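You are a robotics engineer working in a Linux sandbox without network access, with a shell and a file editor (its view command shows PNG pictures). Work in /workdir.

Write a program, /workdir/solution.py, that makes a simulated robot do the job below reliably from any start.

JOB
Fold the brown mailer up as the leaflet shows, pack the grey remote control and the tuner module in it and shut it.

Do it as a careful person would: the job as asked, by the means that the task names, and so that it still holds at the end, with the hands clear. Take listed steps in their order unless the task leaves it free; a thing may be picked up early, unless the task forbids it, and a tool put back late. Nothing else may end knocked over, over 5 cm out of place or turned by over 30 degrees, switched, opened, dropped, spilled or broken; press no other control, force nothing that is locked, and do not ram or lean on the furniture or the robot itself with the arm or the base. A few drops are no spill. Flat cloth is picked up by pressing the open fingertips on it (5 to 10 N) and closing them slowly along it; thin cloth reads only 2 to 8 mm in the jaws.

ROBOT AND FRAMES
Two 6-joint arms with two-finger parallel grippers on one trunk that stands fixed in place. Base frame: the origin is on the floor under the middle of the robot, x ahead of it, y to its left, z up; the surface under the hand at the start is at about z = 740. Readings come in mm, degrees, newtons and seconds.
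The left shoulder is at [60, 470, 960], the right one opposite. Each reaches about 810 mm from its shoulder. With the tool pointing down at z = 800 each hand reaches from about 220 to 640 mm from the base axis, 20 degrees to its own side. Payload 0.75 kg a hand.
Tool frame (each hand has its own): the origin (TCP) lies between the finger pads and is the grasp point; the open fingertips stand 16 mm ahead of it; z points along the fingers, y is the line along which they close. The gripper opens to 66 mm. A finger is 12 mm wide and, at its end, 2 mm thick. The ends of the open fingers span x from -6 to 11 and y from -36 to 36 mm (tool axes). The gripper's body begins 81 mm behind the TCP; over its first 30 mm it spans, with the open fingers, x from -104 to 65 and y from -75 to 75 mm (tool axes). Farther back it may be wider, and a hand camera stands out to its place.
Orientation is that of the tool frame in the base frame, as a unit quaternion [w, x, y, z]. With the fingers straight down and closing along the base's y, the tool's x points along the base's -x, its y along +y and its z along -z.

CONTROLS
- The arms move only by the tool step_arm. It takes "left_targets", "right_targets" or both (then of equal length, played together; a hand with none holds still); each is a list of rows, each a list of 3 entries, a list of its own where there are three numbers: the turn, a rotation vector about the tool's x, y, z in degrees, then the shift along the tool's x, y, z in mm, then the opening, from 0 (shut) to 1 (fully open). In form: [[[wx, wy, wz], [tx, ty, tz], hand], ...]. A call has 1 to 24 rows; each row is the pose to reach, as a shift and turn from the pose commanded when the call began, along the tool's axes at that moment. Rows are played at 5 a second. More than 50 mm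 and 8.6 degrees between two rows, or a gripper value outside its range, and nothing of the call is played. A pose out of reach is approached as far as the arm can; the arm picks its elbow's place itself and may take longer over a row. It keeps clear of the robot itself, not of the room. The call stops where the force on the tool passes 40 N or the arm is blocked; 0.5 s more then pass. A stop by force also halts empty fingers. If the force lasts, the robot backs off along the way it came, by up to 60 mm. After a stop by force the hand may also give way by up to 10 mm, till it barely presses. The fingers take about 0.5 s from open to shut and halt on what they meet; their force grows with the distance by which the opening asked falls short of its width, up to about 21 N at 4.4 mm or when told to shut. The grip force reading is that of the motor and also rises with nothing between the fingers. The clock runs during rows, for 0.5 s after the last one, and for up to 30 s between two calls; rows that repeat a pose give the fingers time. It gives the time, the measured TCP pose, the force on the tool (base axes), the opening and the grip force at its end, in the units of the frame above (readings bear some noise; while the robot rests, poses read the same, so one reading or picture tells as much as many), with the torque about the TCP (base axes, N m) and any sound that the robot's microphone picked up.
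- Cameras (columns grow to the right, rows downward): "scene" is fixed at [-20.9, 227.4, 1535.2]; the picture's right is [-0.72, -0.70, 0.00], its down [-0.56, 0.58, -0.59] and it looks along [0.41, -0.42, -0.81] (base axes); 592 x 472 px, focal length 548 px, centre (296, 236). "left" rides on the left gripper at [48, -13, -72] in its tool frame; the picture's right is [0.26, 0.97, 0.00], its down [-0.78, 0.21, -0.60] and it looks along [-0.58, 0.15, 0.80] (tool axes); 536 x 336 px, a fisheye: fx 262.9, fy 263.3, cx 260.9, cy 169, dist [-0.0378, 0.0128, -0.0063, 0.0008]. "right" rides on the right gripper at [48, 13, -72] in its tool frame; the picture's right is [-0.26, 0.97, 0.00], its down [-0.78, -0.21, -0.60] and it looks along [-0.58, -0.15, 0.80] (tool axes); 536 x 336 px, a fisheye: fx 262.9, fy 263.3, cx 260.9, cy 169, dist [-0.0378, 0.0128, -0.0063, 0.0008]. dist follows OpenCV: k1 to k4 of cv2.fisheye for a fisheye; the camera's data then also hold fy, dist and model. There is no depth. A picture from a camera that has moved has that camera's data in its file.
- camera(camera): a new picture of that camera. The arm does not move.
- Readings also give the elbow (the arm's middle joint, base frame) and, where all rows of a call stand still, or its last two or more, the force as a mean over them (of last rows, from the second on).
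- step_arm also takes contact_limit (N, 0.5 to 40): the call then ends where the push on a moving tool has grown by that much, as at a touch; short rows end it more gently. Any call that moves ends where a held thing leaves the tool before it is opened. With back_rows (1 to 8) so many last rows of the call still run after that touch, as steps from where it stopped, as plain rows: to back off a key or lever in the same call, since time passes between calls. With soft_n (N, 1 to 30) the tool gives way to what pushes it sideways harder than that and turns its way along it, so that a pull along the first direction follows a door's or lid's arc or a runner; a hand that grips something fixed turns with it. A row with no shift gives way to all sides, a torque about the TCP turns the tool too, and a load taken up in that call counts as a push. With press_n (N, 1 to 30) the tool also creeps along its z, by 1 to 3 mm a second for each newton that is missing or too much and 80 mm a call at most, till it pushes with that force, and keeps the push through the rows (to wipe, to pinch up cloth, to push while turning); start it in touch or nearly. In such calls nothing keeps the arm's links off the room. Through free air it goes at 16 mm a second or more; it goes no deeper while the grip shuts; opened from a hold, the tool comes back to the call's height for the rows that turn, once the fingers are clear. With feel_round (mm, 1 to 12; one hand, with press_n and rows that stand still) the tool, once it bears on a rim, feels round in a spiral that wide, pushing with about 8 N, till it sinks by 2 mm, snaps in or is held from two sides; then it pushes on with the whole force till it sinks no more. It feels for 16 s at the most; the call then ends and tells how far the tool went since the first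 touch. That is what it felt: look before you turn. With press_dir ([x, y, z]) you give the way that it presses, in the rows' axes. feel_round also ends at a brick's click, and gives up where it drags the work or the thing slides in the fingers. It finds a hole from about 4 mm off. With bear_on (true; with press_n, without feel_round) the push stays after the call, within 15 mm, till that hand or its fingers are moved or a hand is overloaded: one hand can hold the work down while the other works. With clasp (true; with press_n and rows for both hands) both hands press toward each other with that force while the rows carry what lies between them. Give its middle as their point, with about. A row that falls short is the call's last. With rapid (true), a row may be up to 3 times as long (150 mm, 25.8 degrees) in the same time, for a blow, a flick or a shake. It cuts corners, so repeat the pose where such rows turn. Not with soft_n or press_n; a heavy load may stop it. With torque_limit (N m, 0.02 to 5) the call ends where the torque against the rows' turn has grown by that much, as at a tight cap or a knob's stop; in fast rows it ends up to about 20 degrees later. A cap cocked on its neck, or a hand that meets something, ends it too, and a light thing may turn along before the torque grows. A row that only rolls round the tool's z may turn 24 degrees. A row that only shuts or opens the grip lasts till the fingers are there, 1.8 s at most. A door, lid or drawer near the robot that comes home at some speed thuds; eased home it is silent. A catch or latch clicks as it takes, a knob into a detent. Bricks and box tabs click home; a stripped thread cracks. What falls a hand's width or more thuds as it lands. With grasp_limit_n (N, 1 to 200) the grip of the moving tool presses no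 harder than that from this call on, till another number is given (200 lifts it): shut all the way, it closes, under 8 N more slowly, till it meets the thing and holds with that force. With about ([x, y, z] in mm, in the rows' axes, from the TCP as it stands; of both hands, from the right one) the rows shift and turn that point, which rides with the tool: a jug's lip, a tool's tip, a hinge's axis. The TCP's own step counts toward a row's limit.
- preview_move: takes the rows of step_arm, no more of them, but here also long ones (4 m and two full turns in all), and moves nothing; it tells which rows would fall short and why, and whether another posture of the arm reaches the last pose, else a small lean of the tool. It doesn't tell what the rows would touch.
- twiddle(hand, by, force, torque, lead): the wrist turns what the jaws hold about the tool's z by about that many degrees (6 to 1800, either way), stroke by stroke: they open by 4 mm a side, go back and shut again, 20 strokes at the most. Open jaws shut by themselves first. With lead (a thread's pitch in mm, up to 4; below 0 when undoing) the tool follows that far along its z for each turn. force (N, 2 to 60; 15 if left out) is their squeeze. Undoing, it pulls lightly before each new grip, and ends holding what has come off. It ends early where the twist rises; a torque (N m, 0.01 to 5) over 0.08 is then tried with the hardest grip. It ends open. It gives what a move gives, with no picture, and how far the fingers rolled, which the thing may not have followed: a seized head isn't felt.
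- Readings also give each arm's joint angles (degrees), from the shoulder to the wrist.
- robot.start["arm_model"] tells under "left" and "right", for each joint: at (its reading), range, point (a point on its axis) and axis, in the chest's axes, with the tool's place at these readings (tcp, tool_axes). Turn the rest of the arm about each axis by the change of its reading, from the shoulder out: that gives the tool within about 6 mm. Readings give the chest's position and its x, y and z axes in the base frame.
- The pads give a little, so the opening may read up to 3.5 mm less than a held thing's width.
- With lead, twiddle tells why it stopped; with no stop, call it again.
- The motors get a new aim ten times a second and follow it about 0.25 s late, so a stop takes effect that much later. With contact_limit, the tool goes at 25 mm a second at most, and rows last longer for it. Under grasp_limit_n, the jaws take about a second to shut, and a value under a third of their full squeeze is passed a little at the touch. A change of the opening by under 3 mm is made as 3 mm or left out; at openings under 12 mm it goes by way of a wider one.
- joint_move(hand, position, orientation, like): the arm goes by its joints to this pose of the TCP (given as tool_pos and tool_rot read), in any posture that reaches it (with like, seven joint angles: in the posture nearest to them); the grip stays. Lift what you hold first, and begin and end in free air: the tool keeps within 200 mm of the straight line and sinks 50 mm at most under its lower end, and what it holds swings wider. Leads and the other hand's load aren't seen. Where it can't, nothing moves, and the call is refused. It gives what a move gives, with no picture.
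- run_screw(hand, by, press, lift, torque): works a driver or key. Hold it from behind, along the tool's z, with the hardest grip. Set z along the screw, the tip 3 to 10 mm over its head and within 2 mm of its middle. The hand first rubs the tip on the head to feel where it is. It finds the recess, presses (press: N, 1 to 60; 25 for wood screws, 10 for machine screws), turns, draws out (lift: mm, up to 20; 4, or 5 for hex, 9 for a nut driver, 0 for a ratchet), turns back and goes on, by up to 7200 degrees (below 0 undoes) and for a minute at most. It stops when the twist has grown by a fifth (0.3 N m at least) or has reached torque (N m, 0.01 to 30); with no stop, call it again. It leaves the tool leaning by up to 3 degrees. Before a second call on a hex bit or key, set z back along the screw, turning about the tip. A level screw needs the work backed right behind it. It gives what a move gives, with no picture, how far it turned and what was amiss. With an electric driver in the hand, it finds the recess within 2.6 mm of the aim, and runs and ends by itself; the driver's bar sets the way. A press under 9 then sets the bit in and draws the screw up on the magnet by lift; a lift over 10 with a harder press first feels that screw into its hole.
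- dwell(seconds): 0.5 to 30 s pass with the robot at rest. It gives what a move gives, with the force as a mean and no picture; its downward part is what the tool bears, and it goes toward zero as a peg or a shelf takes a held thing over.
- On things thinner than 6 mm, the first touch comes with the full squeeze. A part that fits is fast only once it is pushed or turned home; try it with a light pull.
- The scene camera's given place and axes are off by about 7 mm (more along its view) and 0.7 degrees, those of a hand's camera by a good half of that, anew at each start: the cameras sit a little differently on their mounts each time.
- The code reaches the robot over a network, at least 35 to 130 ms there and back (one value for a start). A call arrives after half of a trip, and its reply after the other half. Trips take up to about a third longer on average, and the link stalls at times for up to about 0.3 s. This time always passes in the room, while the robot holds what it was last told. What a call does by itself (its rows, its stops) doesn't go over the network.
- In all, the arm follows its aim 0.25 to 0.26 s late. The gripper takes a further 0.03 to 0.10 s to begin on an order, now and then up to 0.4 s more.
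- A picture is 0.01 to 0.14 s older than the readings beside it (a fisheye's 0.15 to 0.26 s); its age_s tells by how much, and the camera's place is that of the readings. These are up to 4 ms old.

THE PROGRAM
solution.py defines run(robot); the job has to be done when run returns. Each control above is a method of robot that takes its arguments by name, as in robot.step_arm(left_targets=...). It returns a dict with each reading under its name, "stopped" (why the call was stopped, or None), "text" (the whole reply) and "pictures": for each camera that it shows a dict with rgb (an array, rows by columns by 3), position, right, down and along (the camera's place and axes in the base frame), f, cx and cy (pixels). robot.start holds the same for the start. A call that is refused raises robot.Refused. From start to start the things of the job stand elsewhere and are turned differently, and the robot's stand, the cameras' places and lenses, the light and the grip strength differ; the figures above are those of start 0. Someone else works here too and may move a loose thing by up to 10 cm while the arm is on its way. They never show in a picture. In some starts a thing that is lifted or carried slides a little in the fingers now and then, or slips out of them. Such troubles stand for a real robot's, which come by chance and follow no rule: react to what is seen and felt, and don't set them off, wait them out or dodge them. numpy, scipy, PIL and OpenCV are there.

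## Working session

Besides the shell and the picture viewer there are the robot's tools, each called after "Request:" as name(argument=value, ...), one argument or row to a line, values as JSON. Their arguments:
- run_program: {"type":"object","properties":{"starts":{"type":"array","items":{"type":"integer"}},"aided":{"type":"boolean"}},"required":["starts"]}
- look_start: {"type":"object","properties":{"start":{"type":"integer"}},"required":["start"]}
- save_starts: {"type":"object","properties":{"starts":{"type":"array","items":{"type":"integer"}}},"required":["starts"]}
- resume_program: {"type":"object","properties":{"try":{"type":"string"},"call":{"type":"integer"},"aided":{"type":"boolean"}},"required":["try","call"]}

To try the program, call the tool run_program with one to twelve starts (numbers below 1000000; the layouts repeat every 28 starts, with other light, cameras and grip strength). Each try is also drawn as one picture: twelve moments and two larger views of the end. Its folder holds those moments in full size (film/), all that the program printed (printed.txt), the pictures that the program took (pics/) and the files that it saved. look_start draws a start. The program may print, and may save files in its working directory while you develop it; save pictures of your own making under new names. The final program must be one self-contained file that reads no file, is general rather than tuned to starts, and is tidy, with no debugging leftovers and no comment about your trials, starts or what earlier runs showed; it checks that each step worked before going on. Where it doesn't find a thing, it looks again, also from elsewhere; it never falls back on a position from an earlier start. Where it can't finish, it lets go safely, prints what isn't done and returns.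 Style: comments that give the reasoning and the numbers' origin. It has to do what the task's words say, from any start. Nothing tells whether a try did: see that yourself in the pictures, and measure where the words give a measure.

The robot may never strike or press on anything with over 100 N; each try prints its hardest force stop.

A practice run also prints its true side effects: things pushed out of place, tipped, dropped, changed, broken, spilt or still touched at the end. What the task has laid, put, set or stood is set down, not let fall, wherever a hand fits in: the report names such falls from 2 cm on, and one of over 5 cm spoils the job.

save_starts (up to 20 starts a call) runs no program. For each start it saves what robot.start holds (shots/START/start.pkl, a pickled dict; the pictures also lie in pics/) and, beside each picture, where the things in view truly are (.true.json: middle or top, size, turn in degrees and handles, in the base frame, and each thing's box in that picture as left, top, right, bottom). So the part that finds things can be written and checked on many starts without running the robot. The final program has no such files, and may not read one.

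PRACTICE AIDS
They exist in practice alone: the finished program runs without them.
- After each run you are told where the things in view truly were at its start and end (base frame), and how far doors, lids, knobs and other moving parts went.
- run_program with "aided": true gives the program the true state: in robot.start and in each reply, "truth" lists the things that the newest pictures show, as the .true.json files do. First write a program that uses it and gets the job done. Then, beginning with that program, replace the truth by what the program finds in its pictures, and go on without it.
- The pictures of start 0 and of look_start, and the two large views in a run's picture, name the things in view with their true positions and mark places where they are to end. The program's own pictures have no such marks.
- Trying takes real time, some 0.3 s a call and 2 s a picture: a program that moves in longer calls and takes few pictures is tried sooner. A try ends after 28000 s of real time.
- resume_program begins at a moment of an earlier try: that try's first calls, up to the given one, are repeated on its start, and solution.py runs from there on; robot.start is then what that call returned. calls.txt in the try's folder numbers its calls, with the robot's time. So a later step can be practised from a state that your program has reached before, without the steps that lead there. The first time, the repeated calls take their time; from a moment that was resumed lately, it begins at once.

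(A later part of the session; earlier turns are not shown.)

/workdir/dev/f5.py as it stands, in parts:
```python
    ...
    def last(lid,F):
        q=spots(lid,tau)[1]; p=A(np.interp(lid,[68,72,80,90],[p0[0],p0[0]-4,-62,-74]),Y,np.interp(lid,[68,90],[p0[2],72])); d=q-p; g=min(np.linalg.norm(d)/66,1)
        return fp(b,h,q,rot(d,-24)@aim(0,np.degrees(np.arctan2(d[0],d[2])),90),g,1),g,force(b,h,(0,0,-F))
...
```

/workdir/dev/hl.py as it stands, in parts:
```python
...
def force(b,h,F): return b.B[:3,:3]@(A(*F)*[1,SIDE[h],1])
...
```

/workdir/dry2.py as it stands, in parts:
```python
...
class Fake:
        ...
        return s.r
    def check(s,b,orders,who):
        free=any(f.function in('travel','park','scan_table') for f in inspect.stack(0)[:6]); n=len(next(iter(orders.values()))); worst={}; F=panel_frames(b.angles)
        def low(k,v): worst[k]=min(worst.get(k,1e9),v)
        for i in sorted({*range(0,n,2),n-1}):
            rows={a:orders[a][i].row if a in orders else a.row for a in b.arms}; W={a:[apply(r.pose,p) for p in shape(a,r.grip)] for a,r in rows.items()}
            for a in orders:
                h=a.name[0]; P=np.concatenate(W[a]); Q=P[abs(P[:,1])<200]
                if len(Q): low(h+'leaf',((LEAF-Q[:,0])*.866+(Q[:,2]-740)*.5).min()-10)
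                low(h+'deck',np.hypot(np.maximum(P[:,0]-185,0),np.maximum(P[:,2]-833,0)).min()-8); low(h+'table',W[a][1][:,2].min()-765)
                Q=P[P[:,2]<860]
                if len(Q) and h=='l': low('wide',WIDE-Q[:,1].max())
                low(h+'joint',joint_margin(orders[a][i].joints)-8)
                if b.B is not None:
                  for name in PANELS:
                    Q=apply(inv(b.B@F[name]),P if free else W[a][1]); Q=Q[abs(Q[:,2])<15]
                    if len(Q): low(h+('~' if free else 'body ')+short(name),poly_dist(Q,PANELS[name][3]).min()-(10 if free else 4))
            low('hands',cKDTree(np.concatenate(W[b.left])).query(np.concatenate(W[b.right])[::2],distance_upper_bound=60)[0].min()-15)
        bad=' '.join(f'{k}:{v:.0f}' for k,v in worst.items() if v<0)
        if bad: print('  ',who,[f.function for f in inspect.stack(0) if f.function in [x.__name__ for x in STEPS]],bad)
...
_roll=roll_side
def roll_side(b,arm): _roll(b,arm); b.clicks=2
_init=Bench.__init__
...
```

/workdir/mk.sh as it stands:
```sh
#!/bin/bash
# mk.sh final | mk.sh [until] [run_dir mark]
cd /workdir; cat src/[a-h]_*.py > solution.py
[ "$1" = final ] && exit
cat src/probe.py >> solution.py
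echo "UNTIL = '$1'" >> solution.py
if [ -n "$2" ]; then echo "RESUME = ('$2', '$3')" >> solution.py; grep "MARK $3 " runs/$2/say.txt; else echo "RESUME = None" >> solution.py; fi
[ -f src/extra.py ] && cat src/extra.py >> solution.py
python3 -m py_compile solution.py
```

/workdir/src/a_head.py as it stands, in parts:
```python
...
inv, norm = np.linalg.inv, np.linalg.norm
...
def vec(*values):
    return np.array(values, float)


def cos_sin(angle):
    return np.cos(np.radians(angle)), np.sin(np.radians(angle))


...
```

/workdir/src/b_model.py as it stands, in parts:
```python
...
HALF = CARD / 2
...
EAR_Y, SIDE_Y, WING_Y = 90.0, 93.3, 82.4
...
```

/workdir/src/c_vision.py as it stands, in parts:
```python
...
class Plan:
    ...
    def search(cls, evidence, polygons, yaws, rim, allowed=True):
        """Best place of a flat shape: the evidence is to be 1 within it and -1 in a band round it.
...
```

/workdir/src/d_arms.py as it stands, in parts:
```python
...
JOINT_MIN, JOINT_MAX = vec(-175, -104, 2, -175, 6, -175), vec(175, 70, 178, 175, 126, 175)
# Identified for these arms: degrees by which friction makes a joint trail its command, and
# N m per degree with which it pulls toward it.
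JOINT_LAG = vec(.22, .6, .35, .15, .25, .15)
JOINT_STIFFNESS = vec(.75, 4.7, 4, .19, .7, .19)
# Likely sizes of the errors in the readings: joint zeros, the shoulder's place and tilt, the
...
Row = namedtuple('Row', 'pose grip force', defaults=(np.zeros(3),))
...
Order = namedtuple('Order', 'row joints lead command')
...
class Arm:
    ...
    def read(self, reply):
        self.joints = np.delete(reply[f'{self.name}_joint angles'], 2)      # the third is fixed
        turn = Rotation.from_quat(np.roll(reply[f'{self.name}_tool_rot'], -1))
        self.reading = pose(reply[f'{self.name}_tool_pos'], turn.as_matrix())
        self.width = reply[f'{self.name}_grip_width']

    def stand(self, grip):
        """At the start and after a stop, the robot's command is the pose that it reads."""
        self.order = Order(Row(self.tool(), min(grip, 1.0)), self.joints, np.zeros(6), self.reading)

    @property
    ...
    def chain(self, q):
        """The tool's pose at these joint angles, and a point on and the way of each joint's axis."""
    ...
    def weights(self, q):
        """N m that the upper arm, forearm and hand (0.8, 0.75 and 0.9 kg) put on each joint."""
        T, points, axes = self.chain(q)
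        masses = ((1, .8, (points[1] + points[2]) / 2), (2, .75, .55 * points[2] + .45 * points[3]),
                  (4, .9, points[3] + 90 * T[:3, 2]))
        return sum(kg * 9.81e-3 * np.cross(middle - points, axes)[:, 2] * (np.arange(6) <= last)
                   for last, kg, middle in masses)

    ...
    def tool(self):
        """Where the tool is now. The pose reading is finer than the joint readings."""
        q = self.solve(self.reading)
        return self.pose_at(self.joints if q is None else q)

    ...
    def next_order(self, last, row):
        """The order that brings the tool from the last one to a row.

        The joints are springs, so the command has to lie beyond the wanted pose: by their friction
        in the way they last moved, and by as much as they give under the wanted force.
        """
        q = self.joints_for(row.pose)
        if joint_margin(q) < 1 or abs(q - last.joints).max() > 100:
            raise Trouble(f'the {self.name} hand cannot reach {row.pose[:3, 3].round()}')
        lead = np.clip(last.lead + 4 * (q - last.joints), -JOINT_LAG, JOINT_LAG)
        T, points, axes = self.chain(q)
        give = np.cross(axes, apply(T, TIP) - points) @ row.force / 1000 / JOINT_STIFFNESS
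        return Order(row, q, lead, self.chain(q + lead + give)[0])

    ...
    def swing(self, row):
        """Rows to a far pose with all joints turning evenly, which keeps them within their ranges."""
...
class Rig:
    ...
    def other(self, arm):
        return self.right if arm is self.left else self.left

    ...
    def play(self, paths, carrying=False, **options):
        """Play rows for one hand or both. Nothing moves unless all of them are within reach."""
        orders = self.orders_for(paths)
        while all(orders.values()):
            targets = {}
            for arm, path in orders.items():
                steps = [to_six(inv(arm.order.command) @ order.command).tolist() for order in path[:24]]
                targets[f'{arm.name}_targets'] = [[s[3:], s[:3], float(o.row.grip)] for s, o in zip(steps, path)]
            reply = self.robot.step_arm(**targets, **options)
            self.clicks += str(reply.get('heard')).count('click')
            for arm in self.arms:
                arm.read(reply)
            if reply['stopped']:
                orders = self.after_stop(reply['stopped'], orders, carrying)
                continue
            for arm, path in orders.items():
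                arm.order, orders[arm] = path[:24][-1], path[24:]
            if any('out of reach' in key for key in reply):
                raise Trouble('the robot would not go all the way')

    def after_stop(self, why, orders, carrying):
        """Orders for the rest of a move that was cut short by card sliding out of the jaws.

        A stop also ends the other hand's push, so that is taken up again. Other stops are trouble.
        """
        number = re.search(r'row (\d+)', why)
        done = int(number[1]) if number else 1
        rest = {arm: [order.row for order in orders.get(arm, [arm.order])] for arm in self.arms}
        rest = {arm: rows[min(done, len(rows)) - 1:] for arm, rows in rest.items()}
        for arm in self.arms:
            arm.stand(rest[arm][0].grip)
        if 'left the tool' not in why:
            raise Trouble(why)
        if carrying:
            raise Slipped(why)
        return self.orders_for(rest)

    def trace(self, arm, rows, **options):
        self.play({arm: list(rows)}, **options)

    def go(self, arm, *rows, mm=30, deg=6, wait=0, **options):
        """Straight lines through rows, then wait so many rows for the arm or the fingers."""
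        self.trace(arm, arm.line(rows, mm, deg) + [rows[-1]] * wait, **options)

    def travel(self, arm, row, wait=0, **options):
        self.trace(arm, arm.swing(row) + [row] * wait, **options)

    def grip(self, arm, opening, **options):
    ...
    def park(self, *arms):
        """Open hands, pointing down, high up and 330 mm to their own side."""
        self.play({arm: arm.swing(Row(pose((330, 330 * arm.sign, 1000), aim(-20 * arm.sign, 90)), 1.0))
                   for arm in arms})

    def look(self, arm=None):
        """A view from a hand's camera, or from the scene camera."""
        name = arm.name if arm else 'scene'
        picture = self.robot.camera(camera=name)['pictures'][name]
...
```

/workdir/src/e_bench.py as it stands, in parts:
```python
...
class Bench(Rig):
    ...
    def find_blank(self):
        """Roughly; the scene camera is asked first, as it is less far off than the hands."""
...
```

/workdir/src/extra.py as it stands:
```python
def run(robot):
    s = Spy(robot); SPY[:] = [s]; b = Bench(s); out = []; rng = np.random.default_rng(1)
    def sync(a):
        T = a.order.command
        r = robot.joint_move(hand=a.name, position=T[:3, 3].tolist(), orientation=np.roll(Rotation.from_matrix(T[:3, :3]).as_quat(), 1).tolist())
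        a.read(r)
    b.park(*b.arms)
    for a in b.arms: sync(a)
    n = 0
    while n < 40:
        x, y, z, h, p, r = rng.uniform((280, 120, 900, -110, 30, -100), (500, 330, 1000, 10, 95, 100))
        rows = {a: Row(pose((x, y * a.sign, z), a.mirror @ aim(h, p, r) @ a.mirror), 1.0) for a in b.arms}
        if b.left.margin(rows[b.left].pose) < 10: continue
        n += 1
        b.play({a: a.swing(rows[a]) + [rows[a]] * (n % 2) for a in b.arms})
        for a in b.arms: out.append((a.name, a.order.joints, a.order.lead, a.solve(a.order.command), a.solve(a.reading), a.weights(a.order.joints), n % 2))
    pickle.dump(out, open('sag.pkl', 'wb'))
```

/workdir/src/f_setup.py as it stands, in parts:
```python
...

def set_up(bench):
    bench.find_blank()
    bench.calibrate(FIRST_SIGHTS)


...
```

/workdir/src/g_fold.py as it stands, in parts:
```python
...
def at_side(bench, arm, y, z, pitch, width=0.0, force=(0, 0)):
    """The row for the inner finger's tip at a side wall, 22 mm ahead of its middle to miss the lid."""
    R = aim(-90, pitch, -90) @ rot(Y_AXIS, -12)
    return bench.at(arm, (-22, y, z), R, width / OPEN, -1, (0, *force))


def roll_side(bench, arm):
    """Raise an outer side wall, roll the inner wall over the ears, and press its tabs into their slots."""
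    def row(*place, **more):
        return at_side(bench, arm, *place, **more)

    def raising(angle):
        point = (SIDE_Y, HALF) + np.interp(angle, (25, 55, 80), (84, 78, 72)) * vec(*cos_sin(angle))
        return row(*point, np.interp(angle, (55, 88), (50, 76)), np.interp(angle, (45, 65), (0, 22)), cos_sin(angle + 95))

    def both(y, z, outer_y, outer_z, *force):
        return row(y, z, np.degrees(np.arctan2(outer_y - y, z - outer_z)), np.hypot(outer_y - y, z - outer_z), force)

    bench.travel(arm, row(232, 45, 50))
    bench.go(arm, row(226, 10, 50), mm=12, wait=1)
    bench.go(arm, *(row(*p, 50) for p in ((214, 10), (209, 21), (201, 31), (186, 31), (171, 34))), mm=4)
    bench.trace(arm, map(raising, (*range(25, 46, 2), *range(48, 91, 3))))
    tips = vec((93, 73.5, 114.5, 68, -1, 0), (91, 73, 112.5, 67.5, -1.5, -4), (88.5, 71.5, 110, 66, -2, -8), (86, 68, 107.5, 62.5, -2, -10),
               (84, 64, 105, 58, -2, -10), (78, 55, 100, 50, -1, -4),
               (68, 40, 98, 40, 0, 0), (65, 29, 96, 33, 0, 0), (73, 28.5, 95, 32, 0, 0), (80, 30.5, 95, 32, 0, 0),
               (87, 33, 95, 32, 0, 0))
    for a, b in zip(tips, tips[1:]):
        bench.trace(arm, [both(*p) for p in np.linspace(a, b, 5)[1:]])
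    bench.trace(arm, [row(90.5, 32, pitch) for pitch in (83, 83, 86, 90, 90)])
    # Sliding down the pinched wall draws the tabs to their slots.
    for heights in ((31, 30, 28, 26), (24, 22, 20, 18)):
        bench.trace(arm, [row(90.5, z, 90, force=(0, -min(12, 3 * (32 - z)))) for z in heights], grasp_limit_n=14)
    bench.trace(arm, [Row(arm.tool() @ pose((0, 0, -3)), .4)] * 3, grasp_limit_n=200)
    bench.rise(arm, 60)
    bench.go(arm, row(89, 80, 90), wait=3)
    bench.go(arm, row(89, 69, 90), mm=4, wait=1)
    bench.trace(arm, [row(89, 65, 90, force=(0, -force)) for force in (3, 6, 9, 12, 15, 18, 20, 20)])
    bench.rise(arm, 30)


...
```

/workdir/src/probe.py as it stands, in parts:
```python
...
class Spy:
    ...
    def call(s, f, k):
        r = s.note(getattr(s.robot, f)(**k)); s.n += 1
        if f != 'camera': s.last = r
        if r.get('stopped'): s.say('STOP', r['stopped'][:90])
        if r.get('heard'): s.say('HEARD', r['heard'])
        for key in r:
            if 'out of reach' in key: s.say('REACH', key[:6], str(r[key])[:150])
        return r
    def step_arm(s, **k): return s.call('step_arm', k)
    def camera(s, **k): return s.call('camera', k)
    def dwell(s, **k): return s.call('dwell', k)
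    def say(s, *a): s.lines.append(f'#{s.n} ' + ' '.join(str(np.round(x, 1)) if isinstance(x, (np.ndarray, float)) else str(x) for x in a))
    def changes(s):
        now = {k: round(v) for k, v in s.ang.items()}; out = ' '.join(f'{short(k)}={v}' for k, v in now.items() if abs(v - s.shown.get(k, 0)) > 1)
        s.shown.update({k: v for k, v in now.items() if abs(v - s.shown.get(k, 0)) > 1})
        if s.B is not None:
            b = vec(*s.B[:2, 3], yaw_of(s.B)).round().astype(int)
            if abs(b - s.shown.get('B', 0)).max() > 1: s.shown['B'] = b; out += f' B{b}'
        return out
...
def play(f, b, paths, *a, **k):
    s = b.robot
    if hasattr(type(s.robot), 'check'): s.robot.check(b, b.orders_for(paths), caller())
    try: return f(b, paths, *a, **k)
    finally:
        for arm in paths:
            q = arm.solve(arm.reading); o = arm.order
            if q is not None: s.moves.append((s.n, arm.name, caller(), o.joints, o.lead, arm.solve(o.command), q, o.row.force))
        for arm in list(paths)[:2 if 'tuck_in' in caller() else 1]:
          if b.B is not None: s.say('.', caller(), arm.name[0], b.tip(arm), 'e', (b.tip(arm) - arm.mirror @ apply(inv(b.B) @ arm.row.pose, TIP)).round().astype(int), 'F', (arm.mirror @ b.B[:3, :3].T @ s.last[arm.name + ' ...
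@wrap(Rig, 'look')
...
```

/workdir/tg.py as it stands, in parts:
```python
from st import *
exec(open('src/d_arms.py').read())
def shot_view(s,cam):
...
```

```bash
cd /workdir && rm src/extra.py && python3 - <<'E'
import re
p='src/d_arms.py'; s=open(p).read()
s=s.replace("""# Identified for these arms: degrees by which friction makes a joint trail its command, and
# N m per degree with which it pulls toward it.
JOINT_LAG = vec(.22, .6, .35, .15, .25, .15)
""","""# Identified for these arms: degrees by which friction makes a joint trail its command, degrees by
# which it hangs under it for each N m of the arm's weight, and N m per degree with which it pulls.
JOINT_LAG = vec(.2, .6, .42, .2, .23, .2)
JOINT_SAG = vec(0, .13, .145, .6, .35, 0)
""")
s=s.replace("""        \"\"\"At the start and after a stop, the robot's command is the pose that it reads.\"\"\"
        self.order = Order(Row(self.tool(), min(grip, 1.0)), self.joints, np.zeros(6), self.reading)
""","""        \"\"\"At the start and after a stop, the robot's command is only roughly known: it is near the reading.\"\"\"
        self.order = Order(Row(self.tool(), min(grip, 1.0)), self.joints, np.zeros(6), self.reading)
        self.command_known = False
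""")
s=s.replace("""        The joints are springs, so the command has to lie beyond the wanted pose: by their friction
        in the way they last moved, and by as much as they give under the wanted force.
""","""        The joints are springs, so the command has to lie beyond the wanted pose: by their friction
        in the way they last moved, and by as much as they give under the wanted force and the weight.
""")
s=s.replace("self.chain(q + lead + give)[0])","self.chain(q + lead + give - JOINT_SAG * self.weights(q))[0])")
s=s.replace("""    def travel(self, arm, row, wait=0, **options):
        self.trace(arm, arm.swing(row) + [row] * wait, **options)
""","""    def travel(self, arm, row, wait=0):
        \"\"\"A far move through free air.\"\"\"
        self.trace(arm, arm.swing(row) + [row] * wait)
        self.pin_command(arm)

    def pin_command(self, arm):
        \"\"\"step_arm only takes steps from its last command; joint_move sets that command outright.\"\"\"
        if not arm.command_known:
            T = arm.order.command
            turn = np.roll(Rotation.from_matrix(T[:3, :3]).as_quat(), 1)
            try:
                reply = self.robot.joint_move(hand=arm.name, position=T[:3, 3].tolist(), orientation=turn.tolist(),
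                                              like=np.insert(arm.joints, 2, 0).tolist())
            except self.robot.Refused:
                return      # it can wait for the next far move
            if reply['stopped']:
                self.after_stop(reply, {}, False)
            arm.command_known = True
            arm.read(reply)
""")
s=s.replace("""            for arm in self.arms:
                arm.read(reply)
            if reply['stopped']:
                orders = self.after_stop(reply['stopped'], orders, carrying)
                continue
""","""            if reply['stopped']:
                orders = self.after_stop(reply, orders, carrying)
                continue
            for arm in self.arms:
                arm.read(reply)
""")
s=s.replace("def after_stop(self, why, orders, carrying):","def after_stop(self, reply, orders, carrying):")
s=s.replace("""        number = re.search(r'row (\\d+)', why)
""","""        why = reply['stopped']
        number = re.search(r'row (\\d+)', why)
""")
s=s.replace("""        for arm in self.arms:
            arm.stand(rest[arm][0].grip)
""","""        for arm in self.arms:
            arm.read(reply)
            arm.stand(rest[arm][0].grip)
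""")
s=s.replace("""                   for arm in arms})

    def look""","""                   for arm in arms})
        for arm in arms:
            self.pin_command(arm)

    def look""")
open(p,'w').write(s)
p='src/f_setup.py'; s=open(p).read()
s=s.replace("""def set_up(bench):
    bench.find_blank()""","""def set_up(bench):
    bench.park(*bench.arms)
    bench.find_blank()""")
open(p,'w').write(s)
p='src/probe.py'; s=open(p).read()
s=s.replace("    def camera(s, **k)","    def joint_move(s, **k): r = s.call('joint_move', k); s.say('. sync', k['hand']); return r\n    def camera(s, **k)")
s=s.replace("'w', arm.width, s.changes())","'w', arm.width, 'o', int(norm(s.last[b.other(arm).name + '_ft_force'])), s.changes())")
open(p,'w').write(s)
p='dry2.py'; s=open(p).read()
s=s.replace("    def check(s,b,orders,who):","    def joint_move(s,**k): return s.r\n    def check(s,b,orders,who):")
open(p,'w').write(s)
E
./mk.sh && python3 dry2.py prepare_left 376 -10 0 | tail -20; grep -E "STOP" -B6 runs/086_start3/say.txt | tail -12 | cut -c1-150; grep -E "STOP" -B9 runs/086_start15/say.txt | tail -12 | cut -c1-150
```

```text
   roll_side:21 ['lock_left'] lbody lid:-1 lbody tuck:-2 hands:-3
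   roll_side:21 ['lock_left'] lbody lid:-0 lbody tuck:-2 hands:-1
   roll_side:21 ['lock_left'] lbody tuck:-2
   roll_side:22 ['lock_left'] lbody tuck:-2
   roll_side:25 ['lock_left'] lbody lid:-0 lbody tuck:-2
   roll_side:25 ['lock_left'] lbody lid:-2 lbody tuck:-3 lbody lwin:-1
   roll_side:30 ['lock_left'] lbody tuck:-0
   lock_left:21 ['lock_left'] rbody front:-0
   slide_tray:3 ['lock_left'] rbody front:-0
   lock_left:23 ['lock_left'] rbody front:-0
   pick:8 ['pack_tuner'] wide:-12
   pick:13 ['pack_tuner'] wide:-8
   slide_tray:3 ['crease_left'] rbody rwin:-4
   tuck_in:36 ['shut_lid'] rbody lid:-5 rbody tuck:-4 rbody rwin:-5
   tuck_in:38 ['shut_lid'] rbody lid:-5 rbody tuck:-5 rbody rwin:-5
   tuck_in:38 ['shut_lid'] rbody lid:-5 rbody tuck:-5
   tuck_in:41 ['shut_lid'] ldeck:-2
   tuck_in:43 ['shut_lid'] ldeck:-2
ok
301 calls 680.0 s
#197 . crease_ear:16 r [-79.6  26.5  20.3] e [2 1 0] F [-3  6  4] w 52.7 rfear=161
#198 . crease_ear:17 r [-80.8  75.2 110.4] e [ 1  1 -4] F [ 0  0 -5] w 52.6 rfear=83
#199 . pry_up:17 r [ -5.1 194.2  84. ] e [-2 -1 -1] F [ 6 -5 -3] w 65.5 
#200 . pry_up:18 r [ -2.8 193.7  10.9] e [ 0 -2  0] F [ 0 -1  4] w 65.5 
#201 . pry_up:19 r [ -2.5 193.3   4.5] e [1 3 1] F [-7  9  6] w 66.1 
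#202 . pry_up:20 r [ -2.  189.8   4.7] e [1 1 1] F [-1 19  9] w 60.5 
#203 STOP stopped in row 16 (left hand): the force on the tool passed its limit at 40 N (the reading
#281 . roll_side:21 l [-25.9  82.4  40.7] e [-4 -1  1] F [-6  9  5] w 28.9 linn=42
#282 . roll_side:21 l [-21.8  82.6  31.8] e [0 2 1] F [-5 10  4] w 30.0 lout=90 linn=52 rinn=90
#283 . roll_side:21 l [-21.3  85.2  31.1] e [1 1 1] F [-7 12  6] w 23.9 linn=60
#284 . roll_side:21 l [-20.9  88.1  32. ] e [1 1 1] F [ 4 -6  2] w 16.3 ltop=76 linn=92
#285 . roll_side:21 l [-20.4  90.5  31.9] e [ 2  0 -1] F [ 3 -4  1] w 9.7 ltop=69 linn=111
#286 . roll_side:22 l [-20.4  91.1  31.2] e [ 2  1 -1] F [-5  9  3] w 8.4 ltop=78 linn=102
#287 HEARD click, click
#287 . roll_side:25 l [-20.5  91.   28.7] e [2 1 3] F [ 0  3 21] w 8.9 back=88 ltop=80 linn=100
#288 . roll_side:25 l [-21.6  91.7  16. ] e [ 0  1 -2] F [ 1  1 16] w 8.9 
#289 STOP stopped in row 2 (right hand): the force on the tool passed its limit at 40 N (the reading
```

```bash
cd /workdir && grep -E "^#(2[5-7][0-9]) " runs/086_start15/say.txt | cut -c1-130 | head -40; echo; grep -E "hold_floor" runs/086_start3/say.txt | cut -c1-130; echo; grep -E "roll_side|SURVEY" runs/086_start0/say.txt | tail -24 | cut -c1-140; grep -E "^ *(203|289)" runs/086_start3/calls.txt runs/086_start15/calls.txt | cut -c1-400
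```

```text
#250 . roll_side:29 r [-22.5  90.3  67.9] e [-1  1 -1] F [ 2 -1  4] w 0.0 
#251 . roll_side:30 r [-22.3  90.2  66. ] e [0 1 1] F [ 2  2 25] w 0.0 rtop=91 rinn=90
#252 . roll_side:31 r [-25.3  87.4  91.2] e [-3 -2 -4] F [ 0  0 -5] w 0.0 rinn=88
#252 MARK lock_right t 528.9 real 254 
#253 . lock_left:2 l [25.4 88.5 11.4] e [ 2 -5  5] F [-1  2  8] w 25.8 lfear=91 lbear=85 B[383 -22   1]
#254 . lock_left:3 l [23.  95.  92.7] e [ 0  2 -4] F [ 1  1 -5] w 25.8 lfear=83 lid=-1
#255 . lock_left:4 l [-10.7  90.9 129.6] e [-1  0 -3] F [ 1  0 -4] w 25.8 
#257 . lock_left:5 l [-52.3 351.  242.1] e [-2  0 -1] F [ 5 -3  1] w 65.9 
#258 . lock_left:6 r [-74.2  58.7 196.2] e [-4 -1 -4] F [ 1 -1 -4] w 65.7 
#259 SURVEY lock_left:6 r True n251 s0.83 e0.27 B [384. -19.   1.] off [ 1.7  2.4 -0.3] linn=24/18
#261 . lock_left:7 r [ -6.4  89.1 102.1] e [ 0  0 -1] F [ 1 -2  2] w 29.6 
#262 . lock_left:8 r [19.4 89.1 12.8] e [1 0 0] F [-3  2  4] w 29.6 
#263 . lock_left:12 r [19.3 89.2 12.7] e [1 0 0] F [-3  5  4] w 8.2  B[382 -19   0]
#264 . slide_tray:3 r [10.8 87.7 12.6] e [2 1 0] F [ 3 -2  4] w 8.2  B[375 -17  -1]
#265 . lock_left:14 r [18.4 89.  12.7] e [0 0 0] F [0 0 2] w 29.3 
#266 . lock_left:15 r [18.4 86.3  8.3] e [ 0 -3  2] F [-4  6  9] w 29.3 
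#267 . lock_left:16 r [16.1 87.1  5.3] e [-2 -2 -1] F [ 1  2 23] w 29.4 
#268 . lock_left:17 r [15.5 88.8  5.4] e [-2  0 -1] F [-1  3 25] w 13.7 
#269 . lock_left:18 l [-40.8 150.5 189.7] e [-1  0  0] F [-4  6  0] w 65.9 
#270 SURVEY lock_left:18 l True n324 s0.86 e0.25 B [378. -15.  -0.] off [2.8 2.7 0.5] 
#271 . roll_side:12 l [-22.9 227.3  44.1] e [-1 -5 -1] F [ 1 -1  3] w 0.0 
#272 . roll_side:13 l [-25.4 222.2   9.1] e [-3 -4 -1] F [-3  2  5] w 0.0 
#273 . roll_side:14 l [-22.3 170.1  32.1] e [ 0 -1 -2] F [-4  6  3] w 0.0 lout=11 ltop=15 linn=48
#275 . roll_side:15 l [-24.4 105.1  70.3] e [-2  1  0] F [-6 12  5] w 22.4 lfear=90 lbear=90 lout=90 ltop=11 linn=24
#276 . roll_side:21 l [-24.3 102.4  69.3] e [-2  1 -1] F [-6 12 11] w 22.4 ltop=25 linn=30
#277 . roll_side:21 l [-24.4  99.3  66.4] e [-2  0 -2] F [-4  7 10] w 23.0 ltop=50
#278 . roll_side:21 l [-24.6  97.2  60.5] e [-3  0 -5] F [ 0  5 10] w 23.0 ltop=94 linn=28
#279 . roll_side:21 l [-28.7  93.2  54.6] e [-7 -1 -6] F [ 2 -3  7] w 23.4 lout=88 ltop=98 linn=33

#111 . hold_floor:2 r [-0.4 42.9 85.3] e [0 1 0] F [-5  5  2] w 0.0 
#112 . hold_floor:3 r [-1.2 42.9  9.5] e [-1  1 -1] F [-3  5  3] w 0.0 
#113 . hold_floor:4 r [-0.4 42.4  4.6] e [0 0 1] F [-5  6 20] w 0.0 
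#172 . hold_floor:2 l [-2.  42.6 82.9] e [-2  1 -2] F [-4  4  3] w 0.0 
#173 . hold_floor:3 l [ 0.4 42.6  8.2] e [ 0  1 -2] F [-3  3  3] w 0.0 
#174 . hold_floor:4 l [ 1.3 41.6  4.8] e [1 0 1] F [-4  4 21] w 0.0 

#257 SURVEY raise_lid:4 r True n338 s0.94 e0.49 B [387. -14.   2.] off [-3.6  1.4 -0.6] back=89/88
#258 . roll_side:12 r [-21.  231.8  44.6] e [1 0 0] F [ 2 -1  3] w 0.0 
#259 . roll_side:13 r [-21.5 224.9   9.8] e [ 0 -1  0] F [-4  1  4] w 0.0 
#260 . roll_side:14 r [-19.5 173.8  33.3] e [ 2  3 -1] F [-5  3  3] w 0.0 rtop=12 rinn=55 rout=6
#262 . roll_side:15 r [-19.3 104.9  72.5] e [3 1 2] F [-4  6  4] w 22.2 rfear=88 rtop=15 rinn=76 rbear=88 rout=76
#263 . roll_side:21 r [-20.  102.2  69.9] e [2 0 0] F [1 3 7] w 22.3 rinn=84 rout=78
#264 . roll_side:21 r [-23.  101.1  62.9] e [-1  2 -6] F [-2  4  4] w 22.3 rinn=106 rout=76
#265 . roll_side:21 r [-23.7  98.7  61.6] e [-2  2 -4] F [-2  6 10] w 22.3 rinn=108 rbear=94 rout=78
#266 . roll_side:21 r [-23.5  93.5  60.3] e [-1 -1 -1] F [ 2 -1 16] w 22.9 rtop=13 rbear=102 rout=83
#267 . roll_side:21 r [-25.2  87.8  49.7] e [-3 -1 -3] F [-3  3  4] w 22.6 rinn=126 rbear=89 rout=87
#268 . roll_side:21 r [-21.4  82.2  39.2] e [ 1 -1 -1] F [-5  6  3] w 31.3 rtop=10 rinn=132 rout=89
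#269 . roll_side:21 r [-20.7  81.7  30.6] e [1 1 0] F [-5  7  4] w 31.5 rfear=90 rinn=139
#270 . roll_side:21 r [-19.7  85.7  30.6] e [2 2 0] F [-5  8  5] w 24.0 rtop=24 rinn=135
#271 . roll_side:21 r [-19.5  87.8  31.4] e [2 0 0] F [ 2 -3 -1] w 16.9 rtop=36 rinn=130 B[393 -15   3]
#272 . roll_side:21 r [-20.8  89.8  32.4] e [ 1 -1  0] F [ 4 -7 -3] w 11.7 rtop=45 rinn=128
#273 . roll_side:22 r [-21.3  91.7  31.4] e [ 1  1 -1] F [-5  7  3] w 8.1 rtop=58 rinn=121
#274 . roll_side:25 r [-21.1  91.4  26.2] e [1 1 0] F [ 0  1 20] w 8.7 rtop=60 rinn=119
#275 . roll_side:25 r [-21.3  91.4  19.6] e [1 1 2] F [ 0  1 20] w 9.0 
#276 . roll_side:26 r [-23.6  94.2  16.2] e [-2  3 -6] F [ 1 -1 -5] w 26.1 rtop=50 rinn=122
#277 . roll_side:27 r [-22.1  94.   76.1] e [ 0  3 -6] F [-1  0 -4] w 25.9 lout=2 rfear=86 rtop=32 rinn=80 rbear=87 rout=59
#278 . roll_side:28 r [-20.7  90.3  76.6] e [ 1  1 -3] F [-1  3  1] w 0.0 rout=53
#279 . roll_side:29 r [-20.2  89.5  68.6] e [2 0 0] F [ 1 -1  5] w 0.0 rinn=87
#280 . roll_side:30 r [-20.9  89.6  65.3] e [1 1 0] F [ 6 -4 28] w 0.0 
#281 . roll_side:31 r [-22.6  91.5  88.7] e [-1  2 -6] F [ 1  0 -6] w 0.0 rinn=78 rbear=84 rout=50 B[391 -16   2]
runs/086_start3/calls.txt:203 396.0 s step_arm
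runs/086_start15/calls.txt:203 427.0 s step_arm
runs/086_start15/calls.txt:289 603.3 s step_arm
```

```bash
cd /workdir && grep -rh "STOP.*passed" runs/*/printed.txt runs/*/say.txt 2>/dev/null | cut -c1-300 | tail -5; cat runs/086_start15/printed.txt | tail -3; grep -h FAIL runs/086_start15/say.txt runs/086_start3/say.txt | cut -c1-700; grep -E "^#28[89]|^#290" runs/086_start15/say.txt | cut -c1-200; grep -E "^#203" runs/086_start3/say.txt | cut -c1-200
```

```text
#287 STOP stopped in row 4 (left hand): the force on the tool passed its limit at 40 N (the readings
#291 STOP stopped in row 3 (left hand): the force on the tool passed its limit at 40 N (the readings
#131 STOP stopped in row 2 (left hand): the force on the tool passed its limit at 43 N (the readings
#289 STOP stopped in row 2 (right hand): the force on the tool passed its limit at 40 N (the reading
#203 STOP stopped in row 16 (left hand): the force on the tool passed its limit at 40 N (the reading
ow 2 (right hand): the force on the tool passed its limit at 40 N (the readings are from after the stop); the commanded pose is now the measured one')
#289 FAIL ['lock_left:1357', 'lock_side:1288', 'roll_side:1278', 'trace:693', 'play:1695', 'play:668', 'after_stop:687'] Trouble('stopped in row 2 (right hand): the force on the tool passed its limit at 40 N (the readings are from after the stop); the commanded pose is now the measured one')
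#203 FAIL ['prepare_right:1301', 'prepare_side:1159', 'pry_up:1120', 'trace:693', 'play:1695', 'play:668', 'after_stop:687'] Trouble('stopped in row 16 (left hand): the force on the tool passed its limit at 40 N (the readings are from after the stop); the commanded pose is now the measured one')
#288 . roll_side:25 l [-21.6  91.7  16. ] e [ 0  1 -2] F [ 1  1 16] w 8.9 
#289 STOP stopped in row 2 (right hand): the force on the tool passed its limit at 40 N (the reading
#289 . roll_side:26 l [-24.3  94.2  10.5] e [0 0 0] F [-1  2  1] w 25.8 linn=98 B[377 -17  -1]
#289 FAIL ['lock_left:1357', 'lock_side:1288', 'roll_side:1278', 'trace:693', 'play:1695', 'play:668', 'after_stop:687'] Trouble('stopped in row 2 (right hand): the force on the tool passed its limit 
#203 STOP stopped in row 16 (left hand): the force on the tool passed its limit at 40 N (the reading
#203 . pry_up:23 r [ -2.3 189.2  15.5] e [0 0 0] F [ 1 -1  2] w 52.4  B[357   3  -2]
#203 FAIL ['prepare_right:1301', 'prepare_side:1159', 'pry_up:1120', 'trace:693', 'play:1695', 'play:668', 'after_stop:687'] Trouble('stopped in row 16 (left hand): the force on the tool passed its li
```

```bash
cd /workdir && python3 - <<'E'
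p='src/g_fold.py'; s=open(p).read()
a=s.index('def roll_side'); b=s.index("    for a, b in zip(tips, tips[1:]):")
s=s[:a]+'''def roll_side(bench, arm):
    """Raise an outer side wall, roll the inner wall over the ears, and press its tabs into their slots."""
    def row(*place, **more):
        return at_side(bench, arm, *place, **more)

    def on_arc(angle, r, pitch=50, force=1.0):
        return row(*(SIDE_Y, HALF) + r * vec(*cos_sin(angle)), pitch, force=force * vec(*cos_sin(angle + 95)))

    def both(y, z, outer_y, outer_z, *force):
        return row(y, z, np.degrees(np.arctan2(outer_y - y, z - outer_z)), np.hypot(outer_y - y, z - outer_z), force)

    # The finger fits only under the bent inner wall. Lifted by that, the outer wall comes to rest at
    # 45 degrees. Then it is pushed upright by its own face, which leaves the upper creases straight.
    bench.travel(arm, row(232, 45, 50))
    bench.go(arm, row(226, 10, 50), mm=12, wait=1)
    bench.go(arm, *(row(*p, 50) for p in ((214, 10), (209, 21), (201, 31), (186, 31), (171, 34))), mm=4)
    bench.trace(arm, [on_arc(a, np.interp(a, (25, 50), (84, 90))) for a in range(25, 98, 3)]
                + [on_arc(a, 92, force=0) for a in range(89, 50, -8)])
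    bench.go(arm, row(170, 62, 50), row(152, 32, 50), row(130, 33, 50), mm=8)
    bench.trace(arm, [on_arc(a, 46, np.interp(a, (60, 86), (50, 62)), 1.5) for a in range(46, 87, 4)]
                + [row(*p, force=(-1, 0)) for p in ((96, 52, 63, 0), (96, 57, 64, 6), (95.5, 61, 65, 12), (95, 65, 67, 18),
                                                    (94.5, 68, 70, 22), (94, 71, 73, 22), (93, 73.5, 76, 22))])
    tips = vec((93, 73.5, 114.5, 68, -1, 0), (91, 73, 112.5, 67.5, -1.5, -4), (88.5, 71.5, 110, 66, -2, -8), (86, 68, 107.5, 62.5, -2, -10),
               (84, 64, 105, 58, -2, -10), (78, 55, 100, 50, -1, -4),
               (68, 40, 98, 40, 0, 0), (65, 29, 96, 33, 0, 0), (73, 28.5, 95, 32, 0, 0), (80, 30.5, 95, 32, 0, 0),
               (87, 33, 95, 32, 0, 0))
'''+s[b:]
open(p,'w').write(s)
p='src/probe.py'; s=open(p).read()
s=s.replace("r['stopped'][:90]","r['stopped'][:80]")
open(p,'w').write(s)
E
./mk.sh lock_left && UNTIL=lock_left python3 dry2.py lock_right 376 -10 0 | grep -v "^$" | head -30
```

```text
   roll_side:19 ['lock_right'] rjoint:-0
   roll_side:27 ['lock_right'] rbody tuck:-5
   roll_side:27 ['lock_right'] rbody lid:-2 rbody tuck:-5 rbody rwin:-0
   roll_side:27 ['lock_right'] rbody lid:-3 rbody tuck:-5 rbody rwin:-0
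   roll_side:27 ['lock_right'] rbody lid:-3 rbody tuck:-5 rbody rwin:-0
   roll_side:27 ['lock_right'] rbody lid:-2 rbody tuck:-5 rbody rwin:-0
   roll_side:28 ['lock_right'] rbody lid:-2 rbody tuck:-5 rbody rwin:-0
   roll_side:31 ['lock_right'] rbody lid:-3 rbody tuck:-5 rbody rwin:-2
   roll_side:31 ['lock_right'] rbody lid:-4 rbody tuck:-5 rbody rwin:-4
   roll_side:32 ['lock_right'] rbody lid:-2 rbody rwin:-1
   roll_side:33 ['lock_right'] rbody tuck:-1
   roll_side:34 ['lock_right'] rbody tuck:-0
   roll_side:35 ['lock_right'] rbody tuck:-3
   roll_side:36 ['lock_right'] rbody tuck:-4
   roll_side:37 ['lock_right'] rbody tuck:-2
   roll_side:13 ['lock_left'] wide:-9
   roll_side:14 ['lock_left'] wide:-7
   roll_side:19 ['lock_left'] ljoint:-2
   roll_side:27 ['lock_left'] lbody tuck:-5
   roll_side:27 ['lock_left'] lbody lid:-2 lbody tuck:-5 lbody lwin:-0 hands:-2
   roll_side:27 ['lock_left'] lbody lid:-3 lbody tuck:-5 lbody lwin:-0 hands:-3
   roll_side:27 ['lock_left'] lbody lid:-3 lbody tuck:-5 lbody lwin:-0 hands:-1
   roll_side:27 ['lock_left'] lbody lid:-2 lbody tuck:-5 lbody lwin:-0
   roll_side:28 ['lock_left'] lbody lid:-2 lbody tuck:-5 lbody lwin:-0
   roll_side:31 ['lock_left'] lbody lid:-3 lbody tuck:-5 lbody lwin:-2
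   roll_side:31 ['lock_left'] lbody lid:-4 lbody tuck:-5 lbody lwin:-4
   roll_side:32 ['lock_left'] lbody lid:-2 lbody lwin:-1
   roll_side:33 ['lock_left'] lbody tuck:-1
   roll_side:34 ['lock_left'] lbody tuck:-0
   roll_side:35 ['lock_left'] lbody tuck:-3
```

```bash
cd /workdir && python3 - <<'E'
p='src/g_fold.py'; s=open(p).read()
s=s.replace("""    def on_arc(angle, r, pitch=50, force=1.0):
        return row(*(SIDE_Y, HALF) + r * vec(*cos_sin(angle)), pitch, force=force * vec(*cos_sin(angle + 95)))
""","""    def on_arc(angle, r, force):
        return row(*(SIDE_Y, HALF) + r * vec(*cos_sin(angle)), np.interp(angle, (60, 86), (50, 62)),
                   force=force * vec(*cos_sin(angle + 95)))
""")
s=s.replace("(84, 90))) for a","(84, 90)), 1) for a").replace("on_arc(a, 92, force=0)","on_arc(a, 92, 0)").replace("on_arc(a, 46, np.interp(a, (60, 86), (50, 62)), 1.5)","on_arc(a, 46, 1.5)")
open(p,'w').write(s)
E
./mk.sh lock_left && UNTIL=lock_left python3 dry2.py lock_right 376 -10 0 | grep -E "joint|wide|ok|Trouble"; ./mk.sh
```

```text
   roll_side:20 ['lock_right'] rjoint:-0
   roll_side:14 ['lock_left'] wide:-9
   roll_side:15 ['lock_left'] wide:-7
   roll_side:20 ['lock_left'] ljoint:-2
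ok
```

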